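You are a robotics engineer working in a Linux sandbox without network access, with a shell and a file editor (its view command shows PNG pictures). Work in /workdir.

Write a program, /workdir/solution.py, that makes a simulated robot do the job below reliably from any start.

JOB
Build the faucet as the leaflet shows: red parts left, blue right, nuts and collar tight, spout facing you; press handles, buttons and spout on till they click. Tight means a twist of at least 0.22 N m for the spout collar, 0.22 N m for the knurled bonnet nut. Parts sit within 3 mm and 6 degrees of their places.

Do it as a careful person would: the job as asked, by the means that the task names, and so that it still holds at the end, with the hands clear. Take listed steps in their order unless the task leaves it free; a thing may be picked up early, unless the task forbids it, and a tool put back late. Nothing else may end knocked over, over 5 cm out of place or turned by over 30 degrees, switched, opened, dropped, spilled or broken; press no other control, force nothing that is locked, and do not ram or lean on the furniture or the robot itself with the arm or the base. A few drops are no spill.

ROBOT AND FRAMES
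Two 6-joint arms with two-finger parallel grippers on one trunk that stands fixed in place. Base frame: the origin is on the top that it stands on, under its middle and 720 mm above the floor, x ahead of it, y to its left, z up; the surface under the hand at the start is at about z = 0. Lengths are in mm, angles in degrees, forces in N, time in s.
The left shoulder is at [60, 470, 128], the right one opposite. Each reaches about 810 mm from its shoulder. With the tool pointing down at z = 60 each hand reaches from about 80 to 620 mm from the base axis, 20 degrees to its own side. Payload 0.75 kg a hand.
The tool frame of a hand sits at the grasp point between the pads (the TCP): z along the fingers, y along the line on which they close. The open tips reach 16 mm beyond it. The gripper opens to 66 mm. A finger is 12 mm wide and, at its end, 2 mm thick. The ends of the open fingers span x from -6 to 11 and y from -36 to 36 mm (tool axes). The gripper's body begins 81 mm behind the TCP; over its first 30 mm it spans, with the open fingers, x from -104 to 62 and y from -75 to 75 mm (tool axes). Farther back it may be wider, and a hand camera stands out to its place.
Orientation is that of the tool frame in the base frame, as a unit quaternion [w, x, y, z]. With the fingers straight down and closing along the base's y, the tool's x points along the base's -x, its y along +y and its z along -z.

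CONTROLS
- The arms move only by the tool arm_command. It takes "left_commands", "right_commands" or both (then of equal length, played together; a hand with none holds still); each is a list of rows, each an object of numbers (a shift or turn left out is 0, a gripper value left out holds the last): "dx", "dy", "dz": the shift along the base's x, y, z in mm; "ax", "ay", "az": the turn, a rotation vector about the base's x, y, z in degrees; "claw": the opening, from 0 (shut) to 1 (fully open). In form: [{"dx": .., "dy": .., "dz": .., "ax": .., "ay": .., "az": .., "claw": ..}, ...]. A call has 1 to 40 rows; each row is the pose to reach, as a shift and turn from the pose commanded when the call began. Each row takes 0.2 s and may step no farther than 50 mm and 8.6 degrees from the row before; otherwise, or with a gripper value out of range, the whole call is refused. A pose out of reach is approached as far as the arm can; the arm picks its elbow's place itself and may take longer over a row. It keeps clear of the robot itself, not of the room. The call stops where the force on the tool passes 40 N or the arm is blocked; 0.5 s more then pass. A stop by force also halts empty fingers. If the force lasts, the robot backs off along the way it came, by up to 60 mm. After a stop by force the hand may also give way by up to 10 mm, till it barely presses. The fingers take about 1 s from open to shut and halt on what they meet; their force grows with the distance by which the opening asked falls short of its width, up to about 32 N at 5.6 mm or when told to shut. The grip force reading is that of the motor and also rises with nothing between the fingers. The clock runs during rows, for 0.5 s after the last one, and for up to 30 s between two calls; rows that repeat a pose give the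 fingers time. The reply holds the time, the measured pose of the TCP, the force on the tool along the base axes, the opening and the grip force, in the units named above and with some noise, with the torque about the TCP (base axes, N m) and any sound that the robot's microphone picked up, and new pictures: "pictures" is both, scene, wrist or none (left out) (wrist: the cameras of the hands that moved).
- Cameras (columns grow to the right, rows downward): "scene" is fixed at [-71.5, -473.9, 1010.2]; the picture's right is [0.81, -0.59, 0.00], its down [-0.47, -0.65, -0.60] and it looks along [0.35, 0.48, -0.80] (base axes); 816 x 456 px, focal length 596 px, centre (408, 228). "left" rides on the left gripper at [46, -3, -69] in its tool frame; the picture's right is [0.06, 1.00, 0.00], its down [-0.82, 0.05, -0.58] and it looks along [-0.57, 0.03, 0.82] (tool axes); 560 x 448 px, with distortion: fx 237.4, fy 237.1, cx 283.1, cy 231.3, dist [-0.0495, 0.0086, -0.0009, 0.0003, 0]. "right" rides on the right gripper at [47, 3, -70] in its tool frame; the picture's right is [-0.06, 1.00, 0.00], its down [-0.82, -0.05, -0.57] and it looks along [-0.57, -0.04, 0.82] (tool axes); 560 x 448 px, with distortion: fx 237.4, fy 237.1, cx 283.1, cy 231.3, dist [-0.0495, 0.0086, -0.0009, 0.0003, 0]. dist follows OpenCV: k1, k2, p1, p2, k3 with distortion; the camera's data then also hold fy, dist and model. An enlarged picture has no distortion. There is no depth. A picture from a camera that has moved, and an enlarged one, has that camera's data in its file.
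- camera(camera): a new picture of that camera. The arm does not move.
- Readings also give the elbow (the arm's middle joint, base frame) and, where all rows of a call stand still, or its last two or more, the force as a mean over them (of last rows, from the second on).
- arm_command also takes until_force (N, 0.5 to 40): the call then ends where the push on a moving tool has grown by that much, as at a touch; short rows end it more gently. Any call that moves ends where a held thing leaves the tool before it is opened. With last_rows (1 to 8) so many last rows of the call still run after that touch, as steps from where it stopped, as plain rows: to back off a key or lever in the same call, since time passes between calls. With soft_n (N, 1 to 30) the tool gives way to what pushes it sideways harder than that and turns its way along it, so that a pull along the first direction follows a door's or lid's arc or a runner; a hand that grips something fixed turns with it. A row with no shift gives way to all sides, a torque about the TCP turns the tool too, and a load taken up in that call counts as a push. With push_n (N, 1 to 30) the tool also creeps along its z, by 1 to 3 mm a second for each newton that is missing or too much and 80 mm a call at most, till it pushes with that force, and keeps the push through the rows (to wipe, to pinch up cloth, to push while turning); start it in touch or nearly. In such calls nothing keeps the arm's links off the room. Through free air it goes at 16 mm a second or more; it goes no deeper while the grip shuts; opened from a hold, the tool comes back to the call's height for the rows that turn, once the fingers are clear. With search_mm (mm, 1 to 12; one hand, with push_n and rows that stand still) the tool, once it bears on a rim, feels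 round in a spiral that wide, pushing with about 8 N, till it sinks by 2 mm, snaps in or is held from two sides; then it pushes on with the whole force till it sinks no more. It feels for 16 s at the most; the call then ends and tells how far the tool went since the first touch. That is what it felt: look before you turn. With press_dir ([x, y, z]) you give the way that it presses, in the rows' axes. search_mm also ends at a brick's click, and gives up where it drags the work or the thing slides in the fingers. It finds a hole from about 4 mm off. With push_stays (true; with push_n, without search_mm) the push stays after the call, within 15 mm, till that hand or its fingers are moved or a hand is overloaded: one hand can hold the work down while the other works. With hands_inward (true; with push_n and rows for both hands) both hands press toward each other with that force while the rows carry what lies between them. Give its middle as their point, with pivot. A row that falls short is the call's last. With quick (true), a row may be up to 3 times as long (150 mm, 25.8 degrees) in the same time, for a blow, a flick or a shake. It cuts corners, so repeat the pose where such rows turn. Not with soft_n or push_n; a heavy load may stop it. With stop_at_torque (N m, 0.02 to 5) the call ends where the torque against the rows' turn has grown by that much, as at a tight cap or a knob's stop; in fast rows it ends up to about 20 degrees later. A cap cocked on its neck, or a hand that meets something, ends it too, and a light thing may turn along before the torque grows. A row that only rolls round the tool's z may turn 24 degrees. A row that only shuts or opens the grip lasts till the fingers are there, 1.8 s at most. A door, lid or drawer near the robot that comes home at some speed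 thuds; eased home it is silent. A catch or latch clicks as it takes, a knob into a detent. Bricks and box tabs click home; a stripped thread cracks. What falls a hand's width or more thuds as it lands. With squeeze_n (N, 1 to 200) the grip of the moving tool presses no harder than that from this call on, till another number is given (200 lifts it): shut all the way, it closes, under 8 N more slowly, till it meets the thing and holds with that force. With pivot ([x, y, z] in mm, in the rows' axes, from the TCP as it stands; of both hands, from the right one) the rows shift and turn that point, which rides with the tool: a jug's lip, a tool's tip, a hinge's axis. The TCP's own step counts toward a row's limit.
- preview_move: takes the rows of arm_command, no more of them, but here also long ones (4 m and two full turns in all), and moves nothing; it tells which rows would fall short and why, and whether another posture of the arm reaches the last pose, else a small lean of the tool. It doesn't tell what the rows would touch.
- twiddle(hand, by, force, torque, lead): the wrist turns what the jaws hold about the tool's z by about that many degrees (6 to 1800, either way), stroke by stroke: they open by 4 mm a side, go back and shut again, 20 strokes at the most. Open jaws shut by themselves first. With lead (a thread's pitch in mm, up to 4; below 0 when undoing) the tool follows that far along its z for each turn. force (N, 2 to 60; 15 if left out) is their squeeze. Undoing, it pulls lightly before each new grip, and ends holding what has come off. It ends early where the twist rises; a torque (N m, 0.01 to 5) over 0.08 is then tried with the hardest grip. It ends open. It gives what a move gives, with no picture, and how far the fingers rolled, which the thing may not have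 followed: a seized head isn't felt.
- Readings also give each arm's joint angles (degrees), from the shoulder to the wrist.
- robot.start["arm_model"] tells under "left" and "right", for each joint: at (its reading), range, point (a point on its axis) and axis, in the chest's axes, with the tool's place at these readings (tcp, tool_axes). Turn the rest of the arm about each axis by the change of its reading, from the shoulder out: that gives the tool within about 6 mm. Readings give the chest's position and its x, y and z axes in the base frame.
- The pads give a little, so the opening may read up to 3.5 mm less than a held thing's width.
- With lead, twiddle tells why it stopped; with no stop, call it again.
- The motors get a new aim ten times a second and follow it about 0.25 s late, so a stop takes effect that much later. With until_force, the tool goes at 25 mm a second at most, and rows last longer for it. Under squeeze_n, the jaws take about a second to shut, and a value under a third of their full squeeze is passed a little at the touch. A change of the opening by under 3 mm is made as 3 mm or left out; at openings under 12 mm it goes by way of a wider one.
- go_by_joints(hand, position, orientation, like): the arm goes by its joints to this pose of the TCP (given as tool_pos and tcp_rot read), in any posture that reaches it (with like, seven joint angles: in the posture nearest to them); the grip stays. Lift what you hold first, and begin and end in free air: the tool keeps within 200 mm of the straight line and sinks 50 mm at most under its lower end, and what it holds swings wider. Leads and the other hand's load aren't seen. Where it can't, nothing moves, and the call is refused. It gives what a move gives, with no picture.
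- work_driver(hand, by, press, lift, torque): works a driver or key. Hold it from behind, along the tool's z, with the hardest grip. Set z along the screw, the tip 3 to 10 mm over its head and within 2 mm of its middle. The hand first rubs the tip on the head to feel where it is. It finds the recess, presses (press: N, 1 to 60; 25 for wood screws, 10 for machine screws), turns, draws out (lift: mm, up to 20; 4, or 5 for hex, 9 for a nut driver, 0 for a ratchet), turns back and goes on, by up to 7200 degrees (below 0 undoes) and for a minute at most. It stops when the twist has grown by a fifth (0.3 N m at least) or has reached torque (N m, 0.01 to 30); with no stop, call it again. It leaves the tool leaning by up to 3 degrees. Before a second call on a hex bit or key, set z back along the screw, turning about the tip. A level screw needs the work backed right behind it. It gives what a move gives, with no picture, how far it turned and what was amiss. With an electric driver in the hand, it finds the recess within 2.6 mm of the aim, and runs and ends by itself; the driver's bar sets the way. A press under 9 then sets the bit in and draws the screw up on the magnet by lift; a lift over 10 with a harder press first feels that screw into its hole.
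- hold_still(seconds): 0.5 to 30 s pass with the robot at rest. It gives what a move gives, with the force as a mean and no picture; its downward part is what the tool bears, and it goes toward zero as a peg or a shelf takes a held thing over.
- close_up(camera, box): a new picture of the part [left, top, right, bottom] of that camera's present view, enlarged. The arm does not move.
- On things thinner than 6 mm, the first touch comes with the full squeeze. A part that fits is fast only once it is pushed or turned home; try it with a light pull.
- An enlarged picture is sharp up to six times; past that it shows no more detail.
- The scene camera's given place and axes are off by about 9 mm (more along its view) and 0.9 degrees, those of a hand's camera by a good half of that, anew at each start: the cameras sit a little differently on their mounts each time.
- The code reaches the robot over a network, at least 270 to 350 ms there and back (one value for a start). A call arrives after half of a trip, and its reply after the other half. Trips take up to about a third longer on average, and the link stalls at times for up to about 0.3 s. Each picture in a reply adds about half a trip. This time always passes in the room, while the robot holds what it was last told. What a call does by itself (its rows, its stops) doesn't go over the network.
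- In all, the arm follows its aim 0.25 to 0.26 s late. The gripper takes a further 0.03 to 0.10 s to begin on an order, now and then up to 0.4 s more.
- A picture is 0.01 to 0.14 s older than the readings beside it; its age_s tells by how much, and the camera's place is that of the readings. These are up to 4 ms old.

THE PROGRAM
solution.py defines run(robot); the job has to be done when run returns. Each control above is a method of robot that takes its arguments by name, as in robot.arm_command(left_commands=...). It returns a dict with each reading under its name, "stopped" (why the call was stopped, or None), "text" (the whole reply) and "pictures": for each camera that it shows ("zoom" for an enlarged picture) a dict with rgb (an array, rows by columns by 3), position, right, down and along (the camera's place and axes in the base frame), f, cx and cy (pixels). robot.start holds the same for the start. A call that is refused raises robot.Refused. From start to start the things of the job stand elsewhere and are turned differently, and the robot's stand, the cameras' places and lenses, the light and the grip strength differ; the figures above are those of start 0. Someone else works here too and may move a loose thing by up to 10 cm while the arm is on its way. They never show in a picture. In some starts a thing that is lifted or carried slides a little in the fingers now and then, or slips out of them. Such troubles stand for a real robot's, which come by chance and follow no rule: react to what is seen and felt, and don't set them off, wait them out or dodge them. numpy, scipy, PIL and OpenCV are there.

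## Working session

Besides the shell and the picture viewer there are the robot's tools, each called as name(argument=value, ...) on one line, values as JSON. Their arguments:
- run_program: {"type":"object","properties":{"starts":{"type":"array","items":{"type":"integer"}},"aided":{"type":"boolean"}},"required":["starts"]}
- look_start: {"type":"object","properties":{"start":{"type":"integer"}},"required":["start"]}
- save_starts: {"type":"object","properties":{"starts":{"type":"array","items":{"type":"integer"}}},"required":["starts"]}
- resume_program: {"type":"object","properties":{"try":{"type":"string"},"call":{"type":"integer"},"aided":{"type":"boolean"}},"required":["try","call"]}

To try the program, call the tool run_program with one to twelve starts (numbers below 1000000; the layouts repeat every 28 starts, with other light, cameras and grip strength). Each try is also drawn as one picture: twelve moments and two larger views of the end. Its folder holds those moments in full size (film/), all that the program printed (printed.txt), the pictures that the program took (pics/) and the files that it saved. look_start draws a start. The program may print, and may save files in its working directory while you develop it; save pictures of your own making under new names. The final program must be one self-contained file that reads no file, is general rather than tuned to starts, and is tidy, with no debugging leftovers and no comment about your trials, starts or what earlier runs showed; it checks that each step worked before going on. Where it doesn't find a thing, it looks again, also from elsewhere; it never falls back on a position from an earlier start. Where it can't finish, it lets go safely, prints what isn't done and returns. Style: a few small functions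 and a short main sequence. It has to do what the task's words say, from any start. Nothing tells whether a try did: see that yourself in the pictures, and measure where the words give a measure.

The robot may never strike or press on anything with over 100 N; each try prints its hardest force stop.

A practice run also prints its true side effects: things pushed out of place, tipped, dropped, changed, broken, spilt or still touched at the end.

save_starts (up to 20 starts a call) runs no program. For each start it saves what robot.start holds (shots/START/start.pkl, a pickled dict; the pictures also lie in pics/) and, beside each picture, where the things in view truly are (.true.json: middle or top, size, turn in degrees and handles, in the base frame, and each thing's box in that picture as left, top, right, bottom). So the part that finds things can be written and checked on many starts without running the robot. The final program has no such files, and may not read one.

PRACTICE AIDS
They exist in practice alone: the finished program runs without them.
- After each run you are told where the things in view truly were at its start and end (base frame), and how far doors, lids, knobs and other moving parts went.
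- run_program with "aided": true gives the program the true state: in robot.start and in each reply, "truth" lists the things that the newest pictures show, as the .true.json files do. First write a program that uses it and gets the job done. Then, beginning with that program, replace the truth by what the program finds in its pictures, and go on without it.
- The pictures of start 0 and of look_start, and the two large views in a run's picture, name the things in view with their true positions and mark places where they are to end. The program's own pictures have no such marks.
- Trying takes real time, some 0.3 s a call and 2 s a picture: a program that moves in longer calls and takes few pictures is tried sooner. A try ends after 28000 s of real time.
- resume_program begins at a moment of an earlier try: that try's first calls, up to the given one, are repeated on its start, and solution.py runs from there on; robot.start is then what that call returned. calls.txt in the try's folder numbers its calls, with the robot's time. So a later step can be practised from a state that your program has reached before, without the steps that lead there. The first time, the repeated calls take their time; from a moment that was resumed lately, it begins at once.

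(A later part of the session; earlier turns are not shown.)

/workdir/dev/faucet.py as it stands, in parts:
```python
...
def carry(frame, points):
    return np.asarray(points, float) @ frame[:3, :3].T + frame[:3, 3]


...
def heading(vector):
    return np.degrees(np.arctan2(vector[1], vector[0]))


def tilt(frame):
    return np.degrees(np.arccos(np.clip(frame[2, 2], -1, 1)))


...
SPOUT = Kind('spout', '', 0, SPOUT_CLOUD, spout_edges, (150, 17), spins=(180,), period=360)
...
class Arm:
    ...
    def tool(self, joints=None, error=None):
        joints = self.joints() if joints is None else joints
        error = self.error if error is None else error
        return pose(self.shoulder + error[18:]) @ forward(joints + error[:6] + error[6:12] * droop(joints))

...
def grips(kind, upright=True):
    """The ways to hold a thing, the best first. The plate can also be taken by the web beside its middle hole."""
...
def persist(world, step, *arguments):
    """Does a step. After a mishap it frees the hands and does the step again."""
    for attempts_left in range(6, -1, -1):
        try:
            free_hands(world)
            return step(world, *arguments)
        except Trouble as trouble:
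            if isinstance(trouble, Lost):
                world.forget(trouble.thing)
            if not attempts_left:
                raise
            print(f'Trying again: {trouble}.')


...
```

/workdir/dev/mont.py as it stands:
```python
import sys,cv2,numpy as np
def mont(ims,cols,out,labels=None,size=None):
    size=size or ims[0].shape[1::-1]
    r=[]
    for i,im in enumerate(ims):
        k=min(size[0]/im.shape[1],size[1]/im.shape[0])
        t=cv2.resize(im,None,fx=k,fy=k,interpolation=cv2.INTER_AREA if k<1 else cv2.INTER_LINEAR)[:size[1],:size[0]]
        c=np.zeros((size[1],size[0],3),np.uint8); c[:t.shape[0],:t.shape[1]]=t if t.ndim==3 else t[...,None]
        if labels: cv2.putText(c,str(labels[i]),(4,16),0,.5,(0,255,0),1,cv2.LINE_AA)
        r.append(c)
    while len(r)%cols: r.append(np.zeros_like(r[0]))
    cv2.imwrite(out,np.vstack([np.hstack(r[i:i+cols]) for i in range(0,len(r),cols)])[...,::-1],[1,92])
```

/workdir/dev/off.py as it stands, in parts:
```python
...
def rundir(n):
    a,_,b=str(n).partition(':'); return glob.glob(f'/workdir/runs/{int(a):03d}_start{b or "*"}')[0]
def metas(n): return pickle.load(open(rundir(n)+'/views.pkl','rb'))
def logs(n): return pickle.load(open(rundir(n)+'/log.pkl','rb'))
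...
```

View /workdir/out/s1.jpg

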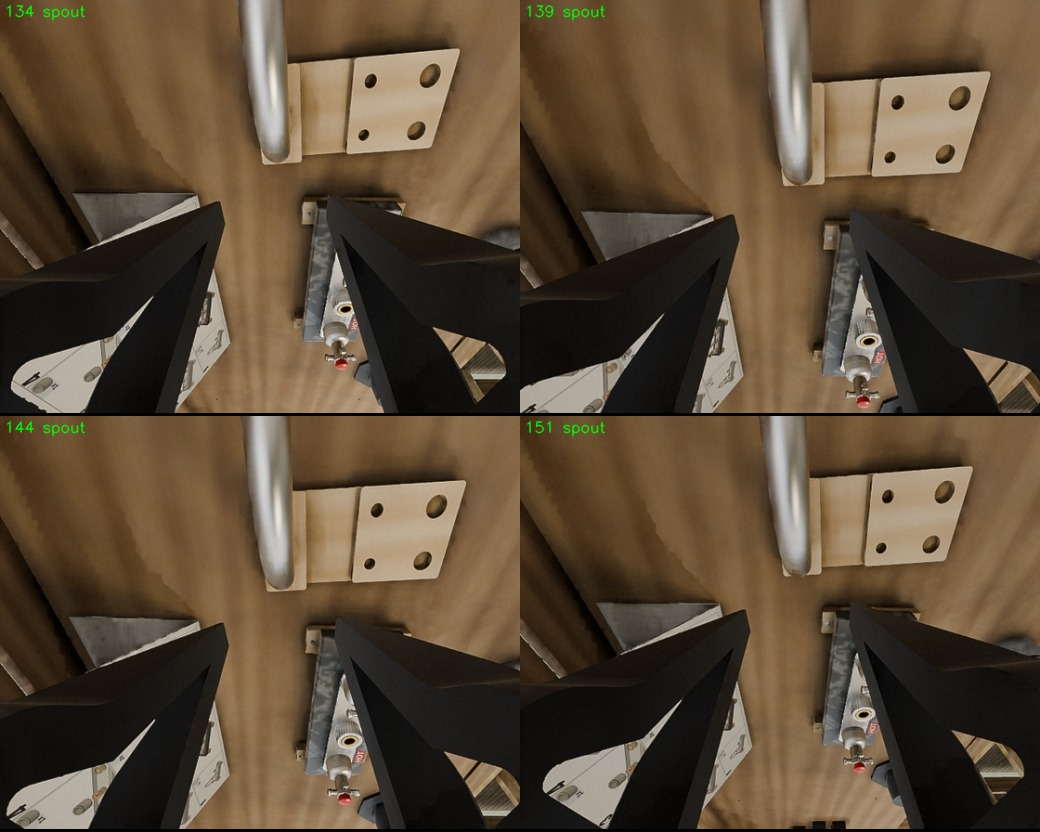

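View /workdir/out/s.jpg

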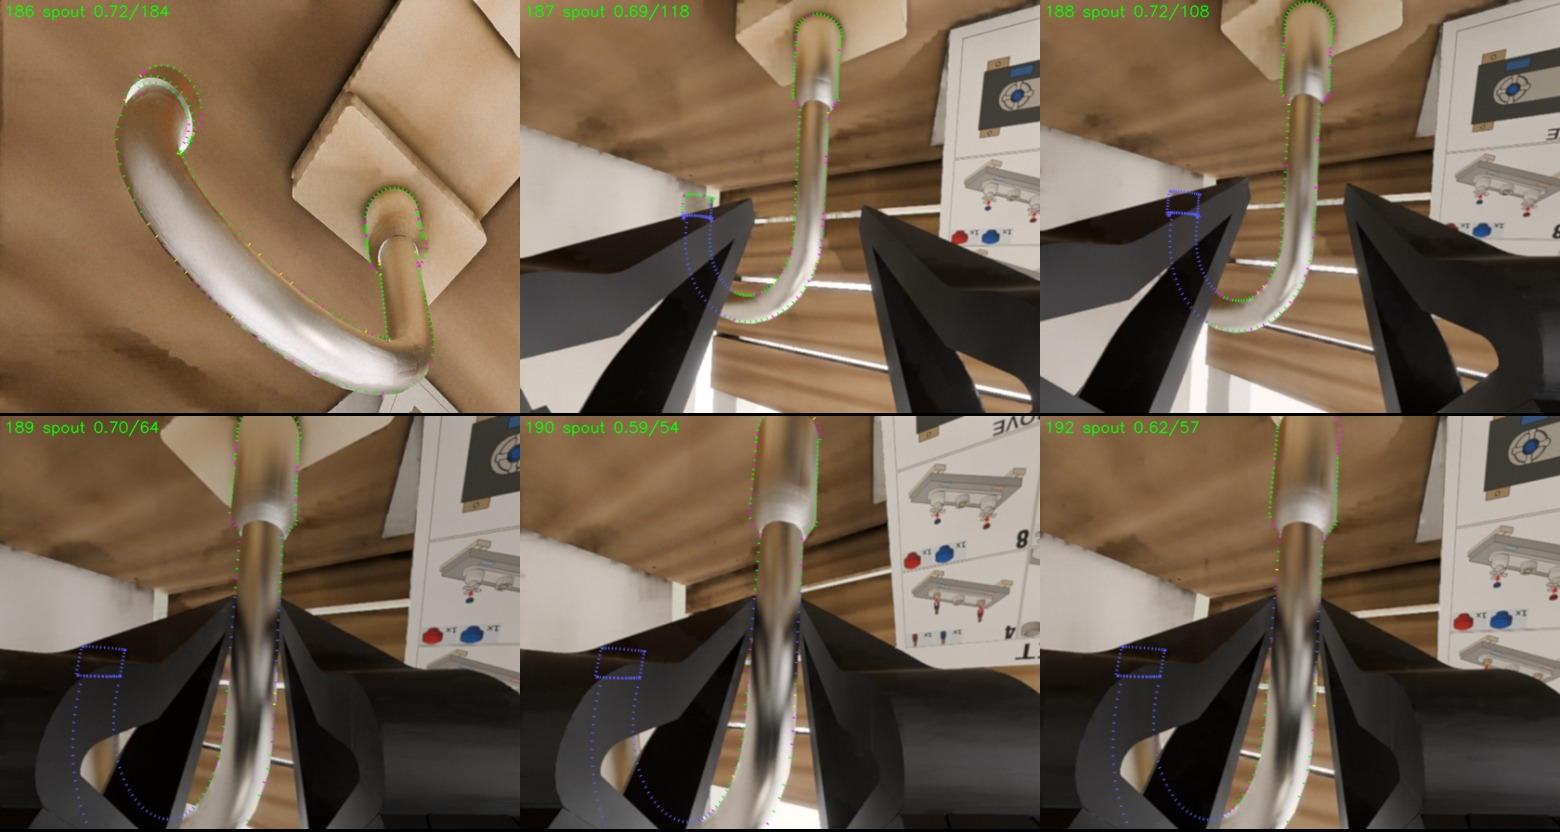

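```bash
cd /workdir; cat > dev/t2.py <<'E'
from off import *
for g in grips(SPOUT):
    print('spin %.0f'%heading(g.pads[:,0]),'lean %.0f'%(180-tilt(g.tool)),'tcp',g.tool[:3,3],'camera',carry(g.tool,(47,0,-70)),'cost %.1f'%g.cost)
E
dev/py dev/t2.py; cat dev/plans.py; awk '/SNAP 11/,0' runs/032_start5/dbg.txt | cut -c1-200 | head -70
```

```text
spin 180 lean 0 tcp [ -3.5   0.  158. ] camera [ 43.5  -0.  228. ] cost 0.0
spin 60 lean 30 tcp [ -0.48  -0.84 120.68] camera [-38.34 -66.4  157.8 ] cost 2.2
spin -60 lean 30 tcp [ -0.48   0.84 120.68] camera [-38.34  66.4  157.8 ] cost 2.2
spin 60 lean 40 tcp [ -1.23  -2.13 120.38] camera [-41.73 -72.28 143.79] cost 3.5
spin 75 lean 40 tcp [ -0.64  -2.38 120.38] camera [-21.6  -80.62 143.79] cost 3.5
spin 90 lean 40 tcp [ -0.    -2.46 120.38] camera [ -0.   -83.46 143.79] cost 3.5
spin -90 lean 40 tcp [  0.     2.46 120.38] camera [  0.    83.46 143.79] cost 3.5
spin -75 lean 40 tcp [ -0.64   2.38 120.38] camera [-21.6   80.62 143.79] cost 3.5
spin -60 lean 40 tcp [ -1.23   2.13 120.38] camera [-41.73  72.28 143.79] cost 3.5
spin 60 lean 52 tcp [ -2.07  -3.59 119.68] camera [-44.12 -76.42 125.74] cost 5.1
spin 75 lean 52 tcp [ -1.07  -4.01 119.68] camera [-22.84 -85.24 125.74] cost 5.1
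spin 90 lean 52 tcp [ -0.    -4.15 119.68] camera [ -0.   -88.25 125.74] cost 5.1
spin 105 lean 52 tcp [  1.07  -4.01 119.68] camera [ 22.84 -85.24 125.74] cost 5.1
spin -105 lean 52 tcp [  1.07   4.01 119.68] camera [ 22.84  85.24 125.74] cost 5.1
spin -90 lean 52 tcp [  0.     4.15 119.68] camera [  0.    88.25 125.74] cost 5.1
spin -75 lean 52 tcp [ -1.07   4.01 119.68] camera [-22.84  85.24 125.74] cost 5.1
spin -60 lean 52 tcp [ -2.07   3.59 119.68] camera [-44.12  76.42 125.74] cost 5.1
spin 60 lean 64 tcp [ -2.83  -4.9  118.65] camera [-44.59 -77.23 107.1 ] cost 7.0
spin 75 lean 64 tcp [ -1.46  -5.46 118.65] camera [-23.08 -86.14 107.1 ] cost 7.0
spin 90 lean 64 tcp [ -0.    -5.66 118.65] camera [ -0.   -89.18 107.1 ] cost 7.0
spin 105 lean 64 tcp [  1.46  -5.46 118.65] camera [ 23.08 -86.14 107.1 ] cost 7.0
spin -105 lean 64 tcp [  1.46   5.46 118.65] camera [ 23.08  86.14 107.1 ] cost 7.0
spin -90 lean 64 tcp [  0.     5.66 118.65] camera [  0.    89.18 107.1 ] cost 7.0
spin -75 lean 64 tcp [ -1.46   5.46 118.65] camera [-23.08  86.14 107.1 ] cost 7.0
spin -60 lean 64 tcp [ -2.83   4.9  118.65] camera [-44.59  77.23 107.1 ] cost 7.0
from off import *
import harness, copy
L=pickle.load(open('out/layouts.pkl','rb')); K={k.name:k for k in vars(F).values() if isinstance(k,Kind)}
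def world_of(s):
    w=state(13,'surveyed')
    for a in w.arms: a.error=a.error*0
    c,T=L[s]; w.slab=pose((*c,50)); w.things=[Thing(K[n],p) for n,p in T]; w.ceiling=0; w.wall=min(-600,c[1]-700); w.pictures=[]
    for t in w.things:
        if s==12 and t.kind is RED_CARTRIDGE: t.pose=t.kind.resting((220,-464,0),15,90)
        if s==12 and t.kind is RED_BUTTON: t.pose=t.kind.resting((389,-503,0),0,180)
        if s==20 and t.kind is RED_BUTTON: t.pose=t.kind.resting((288,-69,0),94,90)
    return w
if __name__=='__main__':
  for s in map(int,sys.argv[2:]):
    w=world_of(s); out=[]; t0=time.time()
    for seat in SEATS:
        c=[t for t in w.things if t.kind is seat.kind and not t.fitted]
        if sys.argv[1]!='all' and seat.kind.name.split()[-1][:3] not in sys.argv[1]:
            for t in c[:1]: t.pose=seat.pose(w); t.fitted=True
            continue
        if not c: w.things.append(Thing(seat.kind,seat.pose(w))); w.things[-1].fitted=True; continue
        t=choose(w,seat); o=seat.kind.name.split()[-1][:3]+':'
        for n in range(6):
            try: m,direct=plan(w,t,seat.pose(w),seat.entry-seat.home+28)
            except Trouble: o+='FAIL'; break
            o+=f"{m.arm.side[0].upper()}{m.cost:.0f}"+(f"/{180-tilt(m.grip.tool):.0f}" if tilt(m.grip.tool)<179 else '')+('w' if m.grip.width!=t.kind.grip[1] else '')+('' if direct else f'>({m.goal[0,3]:.0f},{m.goal[1,3]:.0f},{heading(m.goal[:,0]):.0f},t{tilt(m.goal):.0f})'); t.pose=m.goal
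            if direct: break
        t.pose=seat.pose(w); t.fitted=True; out.append(o)
    print(s,f'y{w.slab[1,3]:.0f}',' '.join(out),'%.0fs'%(time.time()-t0),flush=True)
[753 1899s] SNAP 11
[756 1908s]     measure v 168 spout [4.  4.  1.5 0.7 0.7 7. ] share 0.65 163 moved [-0.93 -0.84 -0.24 -0.58 -0.32  0.12]
[756 1908s] PLAN spout [ 343.61 -176.51    9.88] right False cost 12.0 lean 0 [ 343.61 -176.51    9.88] tilts 2>2 0.5s
[758 1912s]     measure v 169 spout [6.  6.  0.5 0.3 0.3 0.3] share 0.71 32 moved [ 0.27  0.88  0.01 -0.01 -0.01  0.01]
[761 1917s]    settle 3 [-0.9   0.1  -2.33 -0.01  0.16 -0.34]
[762 1917s]     measure v 170 spout [2.  2.  0.5 0.3 0.3 0.1] share 0.66 27 moved [-0.28 -0.33  0.17 -0.22  0.14  0.07]
[763 1922s]       slide [  1.27   2.16 -72.92] miss [ 1.92 -1.04 -1.29 -0.16 -0.07 -0.02] F [0.5 0.2 3.4] {}
[764 1923s]       slide [-1.92  1.15 -3.71] miss [ 0.34  0.05  0.48  0.05  0.29 -0.18] F [1.7 1.5 4.4] {}
[765 1925s]   TOOK spout open 17.2 gf 33.0 F [3.6 3.2 8.1] M [-0.22  0.19 -0.01] [ 46.  10.  89.  -1.  80. -45.]
[767 1932s]    press 1 {} 2s went [-0.31  0.47  0.06 -0.27 -0.15 -0.05] open 17.2 gf 32.7 F [-5.2 -5.3  1.4] M [-0.27  0.17 -0.04] {}
[769 1934s]       slide [-0.21  0.06  8.  ] miss [-0.42 -0.62  1.58  0.07 -0.07 -0.13] F [ 0.7  0.6 -5.6] {}
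[770 1938s]       slide [-1.57  1.2  75.84] miss [ 1.5   0.58 -1.93  0.14 -0.   -0.06] F [-7.6 -8.5 -6.9] {}
[771 1940s]       slide [-2.01 -0.43 21.92] miss [-0.18  0.32 -1.17 -0.14  0.28  0.03] F [-7.  -8.2 -7.7] {}
[773 1943s]     measure v 171 spout [4.  4.  1.5 0.7 0.7 7. ] share 0.71 189 moved [ 0.31 -3.16 -0.06 -1.12 -0.91  0.07]
[773 1943s] PLAN spout [ 343.91 -179.12   10.  ] right True cost 4.8 lean 40 [232.65 112.14  61.  ] tilts 3>0 0.1s
[775 1948s]     measure v 172 spout [6.  6.  0.5 0.3 0.3 0.3] share 0.72 151 moved [ 1.46  1.29  1.25  0.03 -0.26  0.25]
[778 1954s]    settle 3 [ 0.78  0.47  0.51  0.33 -0.04 -0.15]
[779 1954s]     measure v 173 spout [2.  2.  0.5 0.3 0.3 0.1] share 0.66 135 moved [-0.8  -0.12 -0.74  0.22  0.15 -0.25]
[782 1959s]    settle 3 [ 0.47 -0.46 -0.99 -0.09  0.02  0.16]
[783 1959s]     measure v 174 spout [2.  2.  0.5 0.3 0.3 0.1] share 0.75 152 moved [ 0.16 -0.25 -0.17 -0.09 -0.16 -0.  ]
[784 1962s]       slide [ 12.58  22.26 -29.97] miss [-0.31 -0.65 -0.16  0.05  0.39 -0.22] F [-5.2 -5.1  0.5] {}
[785 1964s]       slide [ 1.98  3.37 -3.69] miss [ 2.1   1.45  2.29  0.41 -0.61  0.19] F [-3.2 -3.6  1.1] {}
[786 1965s]   TOOK spout open 17.2 gf 32.8 F [-3.7 -3.7  0.8] M [-0.07  0.07  0.02] [ 42.  -7. 127.  27.  24. -44.]
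[787 1968s]       slide [ 0.  0. 45.] miss [-2.66 -1.67 -2.94 -0.75  0.25  0.16] F [ 0.5  1.1 -9.5] {}
[788 1968s]     measure v 175 spout [1.5 0.7 1.5 0.2 1.5 0.1] share 0.58 64 moved [ 1.66  2.8  -0.37  1.52 -0.22  0.2 ]
[788 1968s]    load spout change [-2.26 -0.15  2.37 -0.47 -1.46  0.23] vs nominal [ 2.76  1.17  1.53 -0.46 -0.68  0.58] open 17.2 gf 33.4 F [ 0.5  1.1 -9.5] M [ 0.18 -0.22 -0.06]
[790 1973s]     measure v 176 spout [1.5 0.7 1.5 0.2 1.5 0.1] share 0.61 68 moved [ 0.08  0.11  0.1   0.15 -0.01  0.  ]
[790 1973s]    load spout change [-0.15 -0.08 -0.01  0.01 -0.15 -0.01] vs nominal [ 2.61  1.09  1.53 -0.45 -0.83  0.58] open 17.2 gf 33.1 F [ -6.3 -16.2  -8.4] M [ 0.17 -0.17 -0.05]
[796 1982s]    settle 6 [-0.15  0.65 -2.52 -0.13  0.1   0.05]
[796 1982s]   LOWER from [-0.36  0.38 30.48 -0.13  0.1   0.05] [ 70.  27.  63.  13.  53. -24.]
[797 1984s]       slide [ 0.15 -0.65 -6.  ] miss [ 0.29 -0.96  4.08 -0.03  0.04 -0.13] F [ 7.7 20.   1.4] {}
[798 1986s]    press 5 {} 2s went [  0.26  -0.25 -12.92   0.34  -0.07  -0.24] open 17.2 gf 33.3 F [ 6.7 17.9  1.3] M [-0.26 -0.03  0.08] {}
[799 1987s]       slide [-0.55  1.21 -6.  ] miss [ 0.61  0.02 -7.13 -0.64  0.13  0.09] F [-2.1 -5.2 -1.6] {}
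[799 1987s]   LOWER to [ 0.33 -1.36  2.52 -0.64  0.13  0.09] 
[800 1990s]    press 12 {} 2s went [-0.44  3.63 -1.99  2.06 -0.06 -0.29] open 17.2 gf 32.6 F [ 3.2 10.6 13.5] M [-0.31  0.07  0.07] {}
[801 1992s]    press 20 {} 2s went [-0.25 -0.46 -2.23  1.26 -0.35 -0.11] open 17.4 gf 33.5 F [-1.6 -4.5 20.2] M [-0.31  0.07  0.03] {'heard': 'snap'}
[802 1994s]    press 1 {} 1s went [-0.11 -1.95 -0.99 -1.34  0.24  0.13] open 17.2 gf 32.9 F [ -4.5 -11.5   5.3] M [ 0.28 -0.05 -0.11] {}
[804 1997s]       slide [-0.09 -5.19  6.09] miss [ 0.82 -1.37 -4.94 -0.84  0.27  0.15] F [ 4.8 14.4  0.1] {}
[805 2000s]       slide [ -1.3  -25.88  36.9 ] miss [-1.22 -0.58  1.52  0.19  0.02  0.05] F [ 4.8 14.6  2.1] {}
[806 2001s]       slide [  1.  -12.4  13.7] miss [ 1.65  0.94 -0.9   0.21  0.02 -0.22] F [ 4.8 13.3  1.6] {}
[807 2001s]     measure v 177 spout [2 2 3 3 3 4] share 0.71 151 moved [ 0.48  0.4   0.12 -0.09 -0.3   0.23]
[808 2001s]   INSPECT spout [232.65 112.14  61.  ] truth ([182.0, 110.0, 173.0], -90.0, 0, [64.0, 281.0])
[811 2012s]     measure v 178 spout [4.  4.  1.5 0.7 0.7 7. ] share 0.69 181 moved [-0.01 -0.17 -0.34 -0.25  0.29  0.2 ]
[811 2012s] SNAP 12
[813 2017s] real 1524.0827631950378
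```

```bash
cd /workdir; for s in 5 7; do echo == $s; grep -E "SCORE|PRINT|STOP.*force|real|PLAN|Error|IDENT" runs/032_start$s/dbg.txt | cut -c1-200 | sed 's/array//; s/Trying again://' ; done | awk '{print}' | grep -vE "IDENT.*-> \('[a-z ]*', 0," | head -120
```

```text
== 5
[60 224s]   IDENT v 28 grey [ 444.96 -143.61] -> None late0:0.13/3 3.4s
[61 224s]   IDENT v 29 grey [619.68 -46.31] -> None late0:0.11/2 4.1s
[64 224s]   IDENT v 32 grey [ 244.43 -223.19] -> ('dome', 90, ([ 263., -200.,   21.])) llar0:0.16/4 dome0:0.19/5 llar90:0.55/29 dome90:0.54/30 dome180:0.14/4 11.0s
[65 224s]   IDENT v 33 brass [ 336.25 -126.91] -> ('nut', 90, ([ 363., -129.,   19.])) nut0:0.14/3 nut90:0.48/31 nut180:0.11/2 3.7s
[66 224s]   IDENT v 34 brass [ 350.68 -206.18] -> None nut0:0.14/3 nut90:0.33/14 nut180:0.16/5 3.3s
[113 413s] SCORE leaflet 3,z-0,a0; red button 4,z0; red cartridge 5,z0; handle 6,z0,a-0; handle 10,z0,a1; dome 396,z25; nut 615,z19; deck plate 3,z0,a-180; dome 2,z0; collar 2,z0; nut 1,z0; blue butto
[113 413s] PLAN deck plate [ 60.08 210.49   0.29] left True cost 7.3 lean 0 [232.65 112.14  50.  ] tilts 0>0 0.5s
[115 420s] PRINT  the deck plate is not where it was seen.
[118 426s] PLAN deck plate [ 88.21 222.46   1.56] left True cost 7.2 lean 0 [232.65 112.14  50.  ] tilts 1>0 0.5s
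[152 477s] PLAN collar [450.89 464.05   0.05] left True cost 1.0 lean 0 [232.65 112.14  62.  ] tilts 0>0 0.2s
[234 694s] PLAN red cartridge [ 217.27 -243.17    0.1 ] right False cost 7.5 lean 0 [120.  40.   0.] tilts 1>0 3.0s
[261 748s] PLAN red cartridge [120.1  40.5   0. ] left True cost 0.7 lean 0 [232.62 212.14  52.  ] tilts 0>0 0.5s
[291 803s] PLAN blue cartridge [ 423.71 -227.05    0.01] right True cost 3.1 lean 0 [232.68  12.14  52.  ] tilts 0>0 0.4s
[321 858s] PLAN nut [224.75 471.35   0.03] left True cost 2.0 lean 0 [232.62 212.14  62.5 ] tilts 0>0 0.3s
[414 1077s] PLAN nut [ 363.39 -128.88   19.  ] right False cost 22.6 lean 66 [ 453.28 -353.28   19.  ] tilts 90>90 30.3s
[418 1109s]   IDENT v 101 brass [ 363.39 -128.88] -> ('nut', 90, ([ 346., -124.,   32.])) nut90:0.61/44 nut180:0.06/1 2.6s
[418 1109s] PRINT  the nut is not what it seemed.
[418 1109s] PLAN nut [ 345.81 -124.3    32.5 ] right False cost 22.5 lean 125 [ 466.72 -373.28   19.  ] tilts 88>90 36.2s
[420 1140s]   IDENT v 102 brass [ 345.81 -124.3 ] -> None nut90:0.37/7 nut180:0.06/1 3.1s
[420 1140s] PRINT  the nut is not where it was seen.
[432 1173s] PLAN nut [298.54 606.49   0.04] left True cost 2.2 lean 0 [232.68  12.14  62.5 ] tilts 0>0 0.3s
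[525 1388s] PLAN dome [391.61 174.69   0.19] left True cost 1.9 lean 0 [232.62 212.14  62.  ] tilts 0>0 0.5s
[559 1446s] PLAN dome [ 263.3  -201.38   24.69] right False cost 12.5 lean 45 [ 240. -440.    0.] tilts 90>0 23.2s
[563 1483s]   IDENT v 124 grey [ 247.31 -201.83] -> None llar0:0.09/1 dome90:0.13/2 ndle0:0.09/1 llar90:0.11/2 dome180:0.04/0 ndle67:0.17/4 ndle180:0.09/1 10.9s
[563 1483s] PRINT  the dome is not where it was seen.
[573 1523s]   IDENT v 130 grey [353.48 475.92] -> None llar0:0.22/8 dome0:0.36/18 ndle0:0.19/6 llar90:0.22/7 dome90:0.26/11 dome180:0.16/5 ndle67:0.28/12 ndle180:0.17/4 11.6s
[576 1538s] PLAN dome [353.94 476.45   0.03] left True cost 2.0 lean 0 [232.68  12.14  62.  ] tilts 0>0 0.3s
[610 1610s] PLAN handle [393.86  -7.9    0.05] left True cost 3.7 lean 12 [232.62 212.14  96.  ] tilts 0>0 0.3s
[642 1670s] PLAN handle [ 76.52 -85.12   0.08] right True cost 5.8 lean 12 [232.68  12.14  96.  ] tilts 0>0 0.4s
[673 1740s] PLAN red button [ 303. -364.    0.] right False cost 9.3 lean 0 [120. -80.   0.] tilts 0>0 7.4s
[698 1802s] PLAN red button [120.6 -79.8   0. ] left True cost 1.7 lean 0 [232.62 212.14 123.  ] tilts 0>0 0.6s
[727 1857s] PLAN blue button [347.17  53.57   0.  ] left True cost 1.6 lean 0 [232.68  12.14 123.  ] tilts 0>0 0.3s
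[756 1908s] PLAN spout [ 343.61 -176.51    9.88] right False cost 12.0 lean 0 [ 343.61 -176.51    9.88] tilts 2>2 0.5s
[773 1943s] PLAN spout [ 343.91 -179.12   10.  ] right True cost 4.8 lean 40 [232.65 112.14  61.  ] tilts 3>0 0.1s
[813 2017s] real 1524.0827631950378
== 7
[61 217s]   IDENT v 31 grey [ 307.84 -217.61] -> None llar0:0.08/1 llar90:0.14/2 2.5s
[62 217s]   IDENT v 32 brass [ 418.08 -176.44] -> ('nut', 90, ([ 421., -189.,   20.])) nut0:0.25/9 nut90:0.39/20 nut180:0.22/9 3.5s
[63 217s]   IDENT v 33 brass [ 417.75 -241.29] -> ('nut', 90, ([ 421., -203.,   19.])) nut0:0.19/5 nut90:0.40/20 nut180:0.14/4 4.3s
[75 306s]   IDENT v 41 red [302.53 119.62] -> ('red button', 90, ([300., 140.,   6.])) idge0:0.20/9 tton0:0.33/7 idge90:0.24/12 tton90:0.38/14 tton180:0.23/6 5.8s
[80 322s] SCORE leaflet 8,z0,a-0; red cartridge 4,z0; blue button 4,z0; blue cartridge 4,z0; handle 4,z0,a-0; dome 12,z0; handle 10,z0,a-1; nut 579,z19; deck plate 8,z0,a180; dome 9,z0; collar 11,z0; 
[80 322s] PLAN deck plate [265.05 354.35   0.25] left True cost 7.4 lean 0 [289.43  56.17  50.  ] tilts 0>0 0.4s
[83 334s] PRINT  the deck plate is not where it was seen.
[88 344s] PLAN deck plate [212.43 278.93   0.72] left True cost 13.5 lean 0 [289.43  56.17  50.  ] tilts 0>0 8.6s
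[119 399s] PLAN collar [493.28 317.07   0.24] left True cost 1.4 lean 0 [289.43  56.17  62.  ] tilts 1>0 0.2s
[123 408s] PRINT  the collar is not where it was seen.
[126 427s] PLAN collar [491.26 316.3    0.26] left True cost 1.3 lean 0 [289.43  56.17  62.  ] tilts 1>0 0.6s
[221 657s] PLAN red cartridge [ 284.47 -400.64    0.05] right False cost 7.3 lean 0 [180.   0.   0.] tilts 0>0 2.9s
[250 714s] PLAN red cartridge [180.37   0.91   0.  ] left True cost 0.7 lean 0 [290.   156.17  52.  ] tilts 0>0 0.5s
[288 780s] PLAN blue cartridge [ 232.34 -398.78    0.1 ] right True cost 0.7 lean 0 [288.86 -43.83  52.  ] tilts 1>0 0.3s
[323 839s] PLAN nut [246.37 496.43   0.02] left True cost 2.2 lean 0 [290.   156.17  62.5 ] tilts 0>0 0.4s
[415 1065s] PLAN nut [ 421.86 -188.7    19.  ] right False cost 32.1 lean 66 [ 353.28 -393.28   19.  ] tilts 89>90 35.8s
[419 1102s]   IDENT v 99 brass [ 421.86 -188.7 ] -> ('nut', 90, ([ 419., -182.,   18.])) nut90:0.38/8 nut180:0.07/1 4.1s
[419 1102s] PRINT  the nut is not what it seemed.
[419 1102s] PLAN nut [ 418.5  -182.27   18.08] right False cost 23.1 lean 55 [ 390.5 -400.    19. ] tilts 89>90 38.2s
[421 1134s]   IDENT v 100 brass [ 418.5  -182.27] -> None nut90:0.22/6 nut180:0.11/2 3.1s
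[421 1134s] PRINT  the nut is not where it was seen.
[428 1155s] PLAN nut [518.98 378.69   0.28] left True cost 5.5 lean 12 [288.86 -43.83  62.5 ] tilts 1>0 0.4s
[471 1248s] PRINT  the nut is not where it was seen.
[528 1408s] PLAN dome [225.17 569.83   0.32] left True cost 1.8 lean 0 [290.   156.17  62.  ] tilts 1>0 0.3s
[563 1474s] PLAN dome [432.56 135.24   0.25] left True cost 5.2 lean 12 [288.86 -43.83  62.  ] tilts 1>0 0.4s
[613 1560s] PLAN handle [443.56 -56.13   0.04] right False cost 8.2 lean 0 [140.   0.   0.] tilts 0>0 4.8s
[637 1617s] PLAN handle [140.41  -0.04   0.  ] left True cost 0.7 lean 0 [290.   156.17  96.  ] tilts 0>0 0.1s
[671 1684s] PLAN handle [  96.83 -260.08    0.07] right True cost 0.8 lean 0 [288.86 -43.83  96.  ] tilts 0>0 0.1s
[708 1756s] PLAN red button [290.29 167.87  60.51] left False cost 45.5 lean 135 [290.75 360.    10.5 ] tilts 90>90 42.5s
[711 1798s]   IDENT v 147 red [291.67 158.72] -> None idge0:0.14/3 tton90:0.24/6 idge90:0.21/6 tton180:0.20/4 7.9s
[711 1798s] PRINT  the red button is not where it was seen.
[731 1859s] PLAN red button [ 459.15 -189.62    0.02] right False cost 18.2 lean 12 [120. -60.   0.] tilts 0>0 4.5s
[756 1921s] PLAN red button [120.04 -60.11   0.  ] left True cost 1.3 lean 0 [290.   156.17 123.  ] tilts 0>0 0.6s
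[785 1974s] PLAN blue button [ 165.27 -362.76    0.  ] right True cost 1.2 lean 0 [288.86 -43.83 123.  ] tilts 0>0 0.6s
[797 2003s] PRINT  the blue button is not between the fingers.
[804 2015s] PLAN blue button [ 163.85 -363.65    0.06] right True cost 1.2 lean 0 [288.86 -43.83 123.  ] tilts 1>0 0.3s
[820 2052s] PRINT  the blue button is not between the fingers.
[827 2064s] PLAN blue button [ 163.56 -364.29    0.04] right True cost 1.2 lean 0 [288.86 -43.83 123.  ] tilts 0>0 0.3s
[837 2088s] PRINT  the blue button is not between the fingers.
[844 2099s] PLAN blue button [ 163.47 -363.9     0.  ] right True cost 1.2 lean 0 [288.86 -43.83 123.  ] tilts 0>0 0.2s
[857 2132s] PRINT  the blue button is not between the fingers.
[864 2143s] PLAN blue button [ 163.49 -364.25    0.  ] right True cost 1.2 lean 0 [288.86 -43.83 123.  ] tilts 0>0 0.2s
[877 2177s] PRINT  the blue button is not between the fingers.
[884 2187s] PLAN blue button [ 163.18 -364.11    0.07] right True cost 1.2 lean 0 [288.86 -43.83 123.  ] tilts 1>0 0.2s
[894 2216s] PRINT  the blue button is not between the fingers.
[901 2227s] PLAN blue button [ 163.66 -363.71    0.09] right True cost 1.2 lean 0 [288.86 -43.83 123.  ] tilts 1>0 0.2s
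[911 2254s] real 1703.5627903938293
```

```bash
cd /workdir; awk '/SNAP 10/,0' runs/032_start7/dbg.txt | cut -c1-200 | head -60; grep -E "^\[(119|12[0-3]) " runs/032_start7/dbg.txt | cut -c1-200; grep -E "^\[(46[0-9]|47[01]) " runs/032_start7/dbg.txt | cut -c1-200;  grep -E "^\[(38[0-9]|39[0-2]) " runs/032_start12/dbg.txt | cut -c1-200
```

```text
[785 1974s] SNAP 10
[785 1974s] PLAN blue button [ 165.27 -362.76    0.  ] right True cost 1.2 lean 0 [288.86 -43.83 123.  ] tilts 0>0 0.6s
[789 1987s]   IDENT v 170 blue [ 165.27 -362.76] -> ('blue button', 0, array([ 166., -362.,    3.])) idge0:0.21/8 tton0:0.89/46 idge90:0.16/3 tton90:0.28/8 tton180:0.54/30 6.5s
[790 1987s]     measure v 171 blue button [6.  6.  0.5 0.3 0.3 0. ] share 0.86 50 moved [ 2.2   0.66  1.82 -0.35  0.02 -0.  ]
[793 1999s]    settle 3 [ 0.08  0.05 -0.56  0.15 -0.2   0.04]
[794 1999s]     measure v 172 blue button [2.  2.  0.5 0.3 0.3 0. ] share 0.89 51 moved [-1.5  -0.2   0.58  0.4   0.46  0.  ]
[795 2000s]       slide [-1.33 -0.51 -6.37] miss [ 1.24  0.23  5.36 -0.51 -0.5  -0.1 ] F [ 0.7 -1.2  4.3] {}
[796 2002s]       slide [ -1.28  -0.23 -10.36] miss [ 1.18  0.13 10.26 -0.51 -0.5   0.  ] F [-0.7 -0.8  4. ] {}
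[797 2003s] PRINT Trying again: the blue button is not between the fingers.
[799 2006s]       slide [0.02 0.09 8.  ] miss [ 2.97  3.19  5.4   0.64 -0.78 -0.16] F [ 0.8  0.7 -6.4] {}
[800 2007s]       slide [-2.95 -3.09  4.09] miss [-0.33  0.88  0.61  0.32 -0.11  0.36] F [ 0.9  1.1 -6.9] {}
[801 2009s]       slide [ 0.38 -0.66 19.38] miss [ 0.48 -1.55 -0.35  0.03  0.04 -0.12] F [ 0.1  1.8 -5.1] {}
[804 2015s]   IDENT v 176 blue [ 164.91 -363.39] -> ('blue button', 0, array([ 164., -364.,   -0.])) idge0:0.25/14 tton0:0.92/49 idge90:0.13/3 tton90:0.41/13 tton180:0.53/30 5.0s
[804 2015s] SCAN right [ 275.03 -289.6   289.18] [ 39.19  -2.26  83.08   3.6  119.28  -2.2 ] sees 110 wall -655 missing []
[804 2015s] PLAN blue button [ 163.85 -363.65    0.06] right True cost 1.2 lean 0 [288.86 -43.83 123.  ] tilts 1>0 0.3s
[806 2028s]   IDENT v 177 blue [ 163.85 -363.65] -> ('blue button', 0, array([ 166., -363.,    2.])) idge0:0.23/10 tton0:0.81/38 idge90:0.14/3 tton90:0.27/7 tton180:0.50/26 6.6s
[807 2028s]     measure v 178 blue button [6.  6.  0.5 0.3 0.3 0. ] share 0.69 40 moved [ 3.03  1.88  2.24  0.29 -0.26 -0.  ]
[816 2048s]    settle 9 [-0.35  0.47 -0.12  0.25  0.02  0.14]
[817 2048s]     measure v 179 blue button [2.  2.  0.5 0.3 0.3 0. ] share 0.79 45 moved [-1.12 -0.58 -0.33 -0.75  0.11  0.  ]
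[818 2049s]       slide [-0.74 -0.58 -7.74] miss [ 0.55  0.26  7.54  0.92 -0.02  0.13] F [0.3 1.5 4.4] {}
[819 2050s]       slide [ -0.59  -0.29 -12.54] miss [ 0.48  0.19 12.34  0.92 -0.02  0.14] F [-1.4  1.2  4.1] {}
[820 2052s] PRINT Trying again: the blue button is not between the fingers.
[822 2055s]       slide [ 0.07 -0.03  8.  ] miss [ 3.71  3.53  4.98  0.44 -0.67 -0.26] F [ 1.1  0.3 -6.8] {}
[823 2056s]       slide [-3.63 -3.57  4.52] miss [-0.28 -0.38  0.43  0.53  0.22 -0.38] F [ 0.7  0.8 -5.9] {}
[824 2058s]       slide [ 0.46  0.3  19.57] miss [ 0.01  0.    1.16 -0.02 -0.14 -0.2 ] F [ 1.3 -0.7 -6.1] {}
[827 2064s]   IDENT v 183 blue [ 164.15 -363.9 ] -> ('blue button', 0, array([ 164., -364.,    1.])) idge0:0.25/13 tton0:0.97/55 0.9s
[827 2064s] SCAN right [ 273.95 -289.35  288.2 ] [ 39.12  -2.48  83.5    4.01 118.97  -1.97] sees 109 wall -655 missing []
[827 2064s] PLAN blue button [ 163.56 -364.29    0.04] right True cost 1.2 lean 0 [288.86 -43.83 123.  ] tilts 0>0 0.3s
[829 2072s]   IDENT v 184 blue [ 163.56 -364.29] -> ('blue button', 0, array([ 166., -362.,    3.])) idge0:0.20/7 tton0:0.88/45 idge90:0.15/3 tton90:0.31/10 tton180:0.56/32 6.4s
[830 2072s]     measure v 185 blue button [6.  6.  0.5 0.3 0.3 0. ] share 0.79 46 moved [ 3.23  2.63  2.37  0.31 -0.02  0.  ]
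[833 2084s]    settle 3 [ 0.22  1.06 -0.08  0.2  -0.08 -0.12]
[834 2084s]     measure v 186 blue button [2.  2.  0.5 0.3 0.3 0. ] share 0.86 49 moved [-0.87 -0.53  0.01 -0.04  0.06  0.  ]
[835 2086s]       slide [-1.1  -1.55 -7.42] miss [ 1.51  0.59  5.18 -0.11 -0.35 -0.12] F [ 0.8 -0.7  5.8] {}
[836 2087s]       slide [ -1.55  -0.58 -10.18] miss [ 1.35  0.38  9.98 -0.11 -0.35 -0.11] F [0.8 0.1 5.1] {}
[837 2088s] PRINT Trying again: the blue button is not between the fingers.
[839 2091s]       slide [0.06 0.05 8.  ] miss [ 2.86  3.16  5.47  1.02 -0.81  0.49] F [ 0.8  1.2 -7.8] {}
[840 2092s]       slide [-2.79 -3.11  4.03] miss [-0.01 -0.48  0.1  -0.31 -0.16  0.33] F [-0.1  1.1 -7. ] {}
[841 2094s]       slide [ 0.15  0.6  19.9 ] miss [-0.58 -0.43 -0.33 -0.26  0.03  0.51] F [ 0.4 -0.1 -6. ] {}
[844 2099s]   IDENT v 190 blue [ 164.35 -363.33] -> ('blue button', 0, array([ 164., -364.,    0.])) idge0:0.22/11 tton0:0.92/49 idge90:0.12/3 tton90:0.38/11 tton180:0.49/25 5.4s
[844 2099s] SCAN right [ 273.65 -288.77  287.74] [ 39.07  -2.52  83.62   4.29 118.8   -1.82] sees 110 wall -655 missing []
[844 2099s] PLAN blue button [ 163.47 -363.9     0.  ] right True cost 1.2 lean 0 [288.86 -43.83 123.  ] tilts 0>0 0.2s
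[846 2112s]   IDENT v 191 blue [ 163.47 -363.9 ] -> ('blue button', 0, array([ 166., -362.,    3.])) idge0:0.23/10 tton0:0.82/39 idge90:0.16/4 tton90:0.31/10 tton180:0.50/26 4.6s
[847 2112s]     measure v 192 blue button [6.  6.  0.5 0.3 0.3 0. ] share 0.76 44 moved [ 3.81  2.82  1.82  0.42  0.15 -0.  ]
[853 2127s]    settle 6 [-0.29 -0.29  0.21  0.03  0.02 -0.42]
[854 2127s]     measure v 193 blue button [2.  2.  0.5 0.3 0.3 0. ] share 0.86 50 moved [-1.47 -1.41  0.25 -0.19  0.47  0.  ]
[855 2129s]       slide [-0.95 -0.96 -7.49] miss [ 0.77  0.79  7.31  0.17 -0.5  -0.35] F [2.6 1.  2.8] {}
[856 2130s]       slide [ -0.83  -0.77 -12.31] miss [ 0.72  0.67 12.11  0.16 -0.51 -0.36] F [1.5 1.9 2.5] {}
[857 2132s] PRINT Trying again: the blue button is not between the fingers.
[859 2134s]       slide [ 0.03 -0.04  8.  ] miss [ 3.84  3.88  4.16  0.38 -0.61  0.33] F [ 0.6  0.6 -7.8] {}
[860 2136s]       slide [-3.81 -3.93  5.34] miss [-0.93 -0.09  1.24  0.35 -0.21  0.18] F [ 0.4  1.6 -5.5] {}
[861 2137s]       slide [ 1.   -0.02 18.76] miss [-0.61 -2.05  0.58  0.03 -0.09 -0.69] F [ 0.3  0.4 -5.9] {}
[864 2143s]   IDENT v 197 blue [ 164.26 -363.77] -> ('blue button', 0, array([ 164., -364.,    0.])) idge0:0.29/18 tton0:0.92/49 idge90:0.14/3 tton90:0.41/13 tton180:0.51/28 5.9s
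[864 2143s] SCAN right [ 275.04 -289.43  286.67] [ 39.21  -2.19  83.53   3.61 118.96  -2.07] sees 109 wall -655 missing []
[864 2143s] PLAN blue button [ 163.49 -364.25    0.  ] right True cost 1.2 lean 0 [288.86 -43.83 123.  ] tilts 0>0 0.2s
[866 2156s]   IDENT v 198 blue [ 163.49 -364.25] -> ('blue button', 0, array([ 166., -363.,    3.])) idge0:0.21/8 tton0:0.90/47 idge90:0.12/3 tton90:0.32/11 tton180:0.54/30 6.1s
[867 2156s]     measure v 199 blue button [6.  6.  0.5 0.3 0.3 0. ] share 0.76 44 moved [ 3.24  2.6   2.18  0.34 -0.2   0.  ]
[873 2172s]    settle 6 [-0.47  0.98  2.51  0.35 -0.09  0.01]
[874 2172s]     measure v 200 blue button [2.  2.  0.5 0.3 0.3 0. ] share 0.83 48 moved [-0.85 -0.65 -0.31 -0.06  0.39 -0.  ]
[875 2174s]       slide [ -0.14  -1.56 -10.34] miss [ 0.31  1.37  9.43  0.33 -0.41  0.  ] F [-0.8  0.2  3.5] {}
[876 2175s]       slide [ -0.33  -1.35 -14.43] miss [ 0.23  1.14 14.24  0.33 -0.41  0.  ] F [-0.4  0.9  4.2] {}
[119 399s]   INSPECT deck plate [289.43  56.17  50.  ] truth ([285.0, 60.0, 56.0], -90.0, 0, [50.0, 62.0])
[119 399s] SNAP 0
[119 399s] PLAN collar [493.28 317.07   0.24] left True cost 1.4 lean 0 [289.43  56.17  62.  ] tilts 1>0 0.2s
[122 408s]   IDENT v 56 grey [493.28 317.07] -> ('collar', 0, array([491., 316.,   4.])) llar0:0.51/43 dome0:0.26/9 ndle0:0.23/9 llar90:0.18/5 dome90:0.30/13 dome180:0.14/4 ndle67:0.18/5 ndle180:0.34/
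[123 408s]     measure v 57 collar [6.  6.  0.5 0.3 0.3 0. ] share 0.31 51 moved [-0.69 -0.03  2.75  0.62 -0.42  0.  ]
[123 408s] PRINT Trying again: the collar is not where it was seen.
[460 1213s]    press 5 {} 2s went [-0.02 -0.11 -0.03  0.26  0.12 -0.04] open 35.9 gf 32.8 F [-4.8 11.6  7.7] M [-0.27 -0.17  0.01] {}
[461 1228s]   STOP arm_command stopped in row 3 (left hand): it sank and bears again, or is held from two sides; the commanded pose is now the measured one
[461 1228s]    press 8 {'search_mm': 4} 15s went [ -2.18   1.7  -11.16   0.37   0.37  -0.86] open 35.9 gf 33.0 F [ 5.2 -9.5  5.4] M [ 0.26 -0.11  0.03] {'the left tool went since the first touch': [-2
[461 1228s]   LOWER to [-0.41 -0.73 -1.96 -0.45  0.35 -0.74] 
[462 1230s]    press 1 {} 2s went [ 0.01  0.    0.01 -0.09 -0.05  0.01] open 35.9 gf 32.7 F [ 3.6 -7.3  0.6] M [ 0.3   0.01 -0.04] {}
[464 1232s]       slide [0.08 1.82 7.79] miss [-0.48 -1.37  8.55 -1.17 -0.59 -0.04] F [ 4.6 -9.9 -2.8] {}
[465 1234s]       slide [0.64 4.79 6.06] miss [ 0.4   1.65 -2.19  0.32  0.2   0.06] F [ 0.2 -2.3 -5.4] {}
[466 1235s]       slide [-0.19  2.9  21.66] miss [-0.23  0.03 -0.29  0.24 -0.03  0.17] F [ 1.1 -2.5 -5. ] {}
[467 1235s]     measure v 111 nut [2 2 3 3 3 0] share 0.49 72 moved [-0.75  0.59 -0.3   0.53 -0.42 -0.  ]
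[468 1235s]   INSPECT nut [288.86 -43.83  68.  ] truth ([285.0, -40.0, 77.0], -165.0, 0, [68.0, 87.0])
[471 1248s]     measure v 112 nut [6.  6.  0.5 0.3 0.3 0. ] share 0.33 47 moved [ 0.29  0.11  1.61 -0.33  0.27 -0.  ]
[471 1248s] PRINT Trying again: the nut is not where it was seen.
[380 965s]       slide [-0.31  0.3  -5.99] miss [-0.06  0.57  1.59  0.11  0.02 -0.32] F [ 1.1 -3.6  5. ] {}
[381 967s]       slide [ 0.06 -0.57 -6.  ] miss [ 0.25  0.33 -1.05 -0.06 -0.23  0.09] F [ 1.5 -3.9  4.2] {}
[382 968s]       slide [-0.25 -0.33 -3.58] miss [ 0.17 -0.3   1.12 -0.15 -0.11 -0.14] F [-0.5 -0.6  7.3] {}
[382 968s]   LOWER to [ 0.2  -0.35  0.12 -0.15 -0.11 -0.14] 
[383 970s]    press 1 {} 2s went [0. 0. 0. 0. 0. 0.] open 36.8 gf 33.0 F [ 0.6 -1.9  3.8] M [ 0.06 -0.35  0.08] {}
[385 972s]       slide [0.07 1.67 7.82] miss [-1.3   0.7   3.05  0.12 -0.03 -0.16] F [-0.6 -0.6 -7.2] {}
[386 974s]       slide [ 1.43  2.43 11.62] miss [ 0.84 -1.25  0.26 -0.08 -0.05  0.16] F [-0.2 -1.5 -6.5] {}
[387 975s]       slide [-0.66  5.42 19.29] miss [ 0.03 -0.5   0.17 -0.01  0.01  0.09] F [-0.9 -1.1 -6.3] {}
[388 975s]     measure v 90 nut [2 2 3 3 3 0] share 0.46 67 moved [-0.09  0.57  1.25  0.61 -0.28  0.01]
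[389 975s]   INSPECT nut [280.03 -40.6   68.  ] truth ([285.0, -40.0, 77.0], -144.0, 0, [68.0, 87.0])
[392 988s]     measure v 91 nut [6.  6.  0.5 0.3 0.3 0. ] share 0.28 40 moved [ 0.23 -0.23  0.25  0.03 -0.01 -0.  ]
[392 988s] PRINT Trying again: the nut is not where it was seen.
```

```bash
cd /workdir; cat > dev/t2.py <<'E'
from off import *
L=logs('32:7')
for n,name,kw,r in L:
    if n in (795,796): print(n,name,r['text'][:600].replace('\n',' | '))
import re,collections
c=collections.Counter()
for s in (5,7,12,20):
  for n,name,kw,r in logs(f'32:{s}'):
    t=r['text'].split('\n')[0]
    c[re.sub(r'[-\d.]+','#',t)[:260]]+=1
for k,v in c.most_common(): print(v,k)
ims=[];lab=[]
for run,sel in (('32:20',[143,147,158,30,31]),('32:12',[39]),('32:7',[41,57,112]),('32:12',[91]),('32:5',[32,130])):
    M=metas(run)
    for i in sel:
        ims.append(cv2.imread(f"{rundir(run)}/v/{i}.png")[...,::-1]); lab.append(f'{run} {i}')
mont(ims,4,'/workdir/out/s.jpg',lab,(400,320))
E
dev/py dev/t2.py
```

```text
795 arm_command time: 2000.4 | left_tool_pos: [331.3, 458.5, 352.3] | left_tcp_rot: [-0.013, 0.005, 1.0, 0.017] | left_force: [2.2, -1.8, 0.0] | left_moment: [-0.03, -0.08, 0.02] | left_grip_width: 44.6 | left_grasp_force: 0.1 | left_joint angles: [3.8, -11.0, 0.0, 77.8, -2.1, 114.8, 2.3] | left_elbow: [61.0, 469.9, 434.0] | right_tool_pos: [162.1, -357.5, 37.6] | right_tcp_rot: [-0.013, -0.247, 0.969, 0.022] | right_force: [0.7, -1.2, 4.3] | right_moment: [-0.06, 0.18, -0.03] | right_grip_width: 44.3 | right_grasp_force: 0.1 | right_joint angles: [43.9, -27.3, 0.0, 155.3, 3.7, 52.2, 13.1] | right_elbow: [-1.1, -529.0, 422.0] | right hand out
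796 arm_command time: 2001.8 | left_tool_pos: [331.2, 458.5, 352.4] | left_tcp_rot: [-0.013, 0.005, 1.0, 0.017] | left_force: [1.6, -0.9, -0.1] | left_moment: [-0.02, -0.06, 0.04] | left_grip_width: 44.6 | left_grasp_force: 0.0 | left_joint angles: [3.8, -11.0, 0.0, 77.8, -2.1, 114.8, 2.3] | left_elbow: [61.0, 469.9, 434.0] | right_tool_pos: [162.0, -357.6, 37.5] | right_tcp_rot: [-0.013, -0.247, 0.969, 0.022] | right_force: [-0.7, -0.8, 4.0] | right_moment: [-0.05, 0.17, 0.0] | right_grip_width: 44.3 | right_grasp_force: 0.1 | right_joint angles: [44.0, -27.3, 0.0, 155.3, 3.7, 52.2, 13.1] | right_elbow: [-1.1, -529.0, 422.0] | right hand out
3036 time: #
597 # times; it has an f, cx and cy of its own
```

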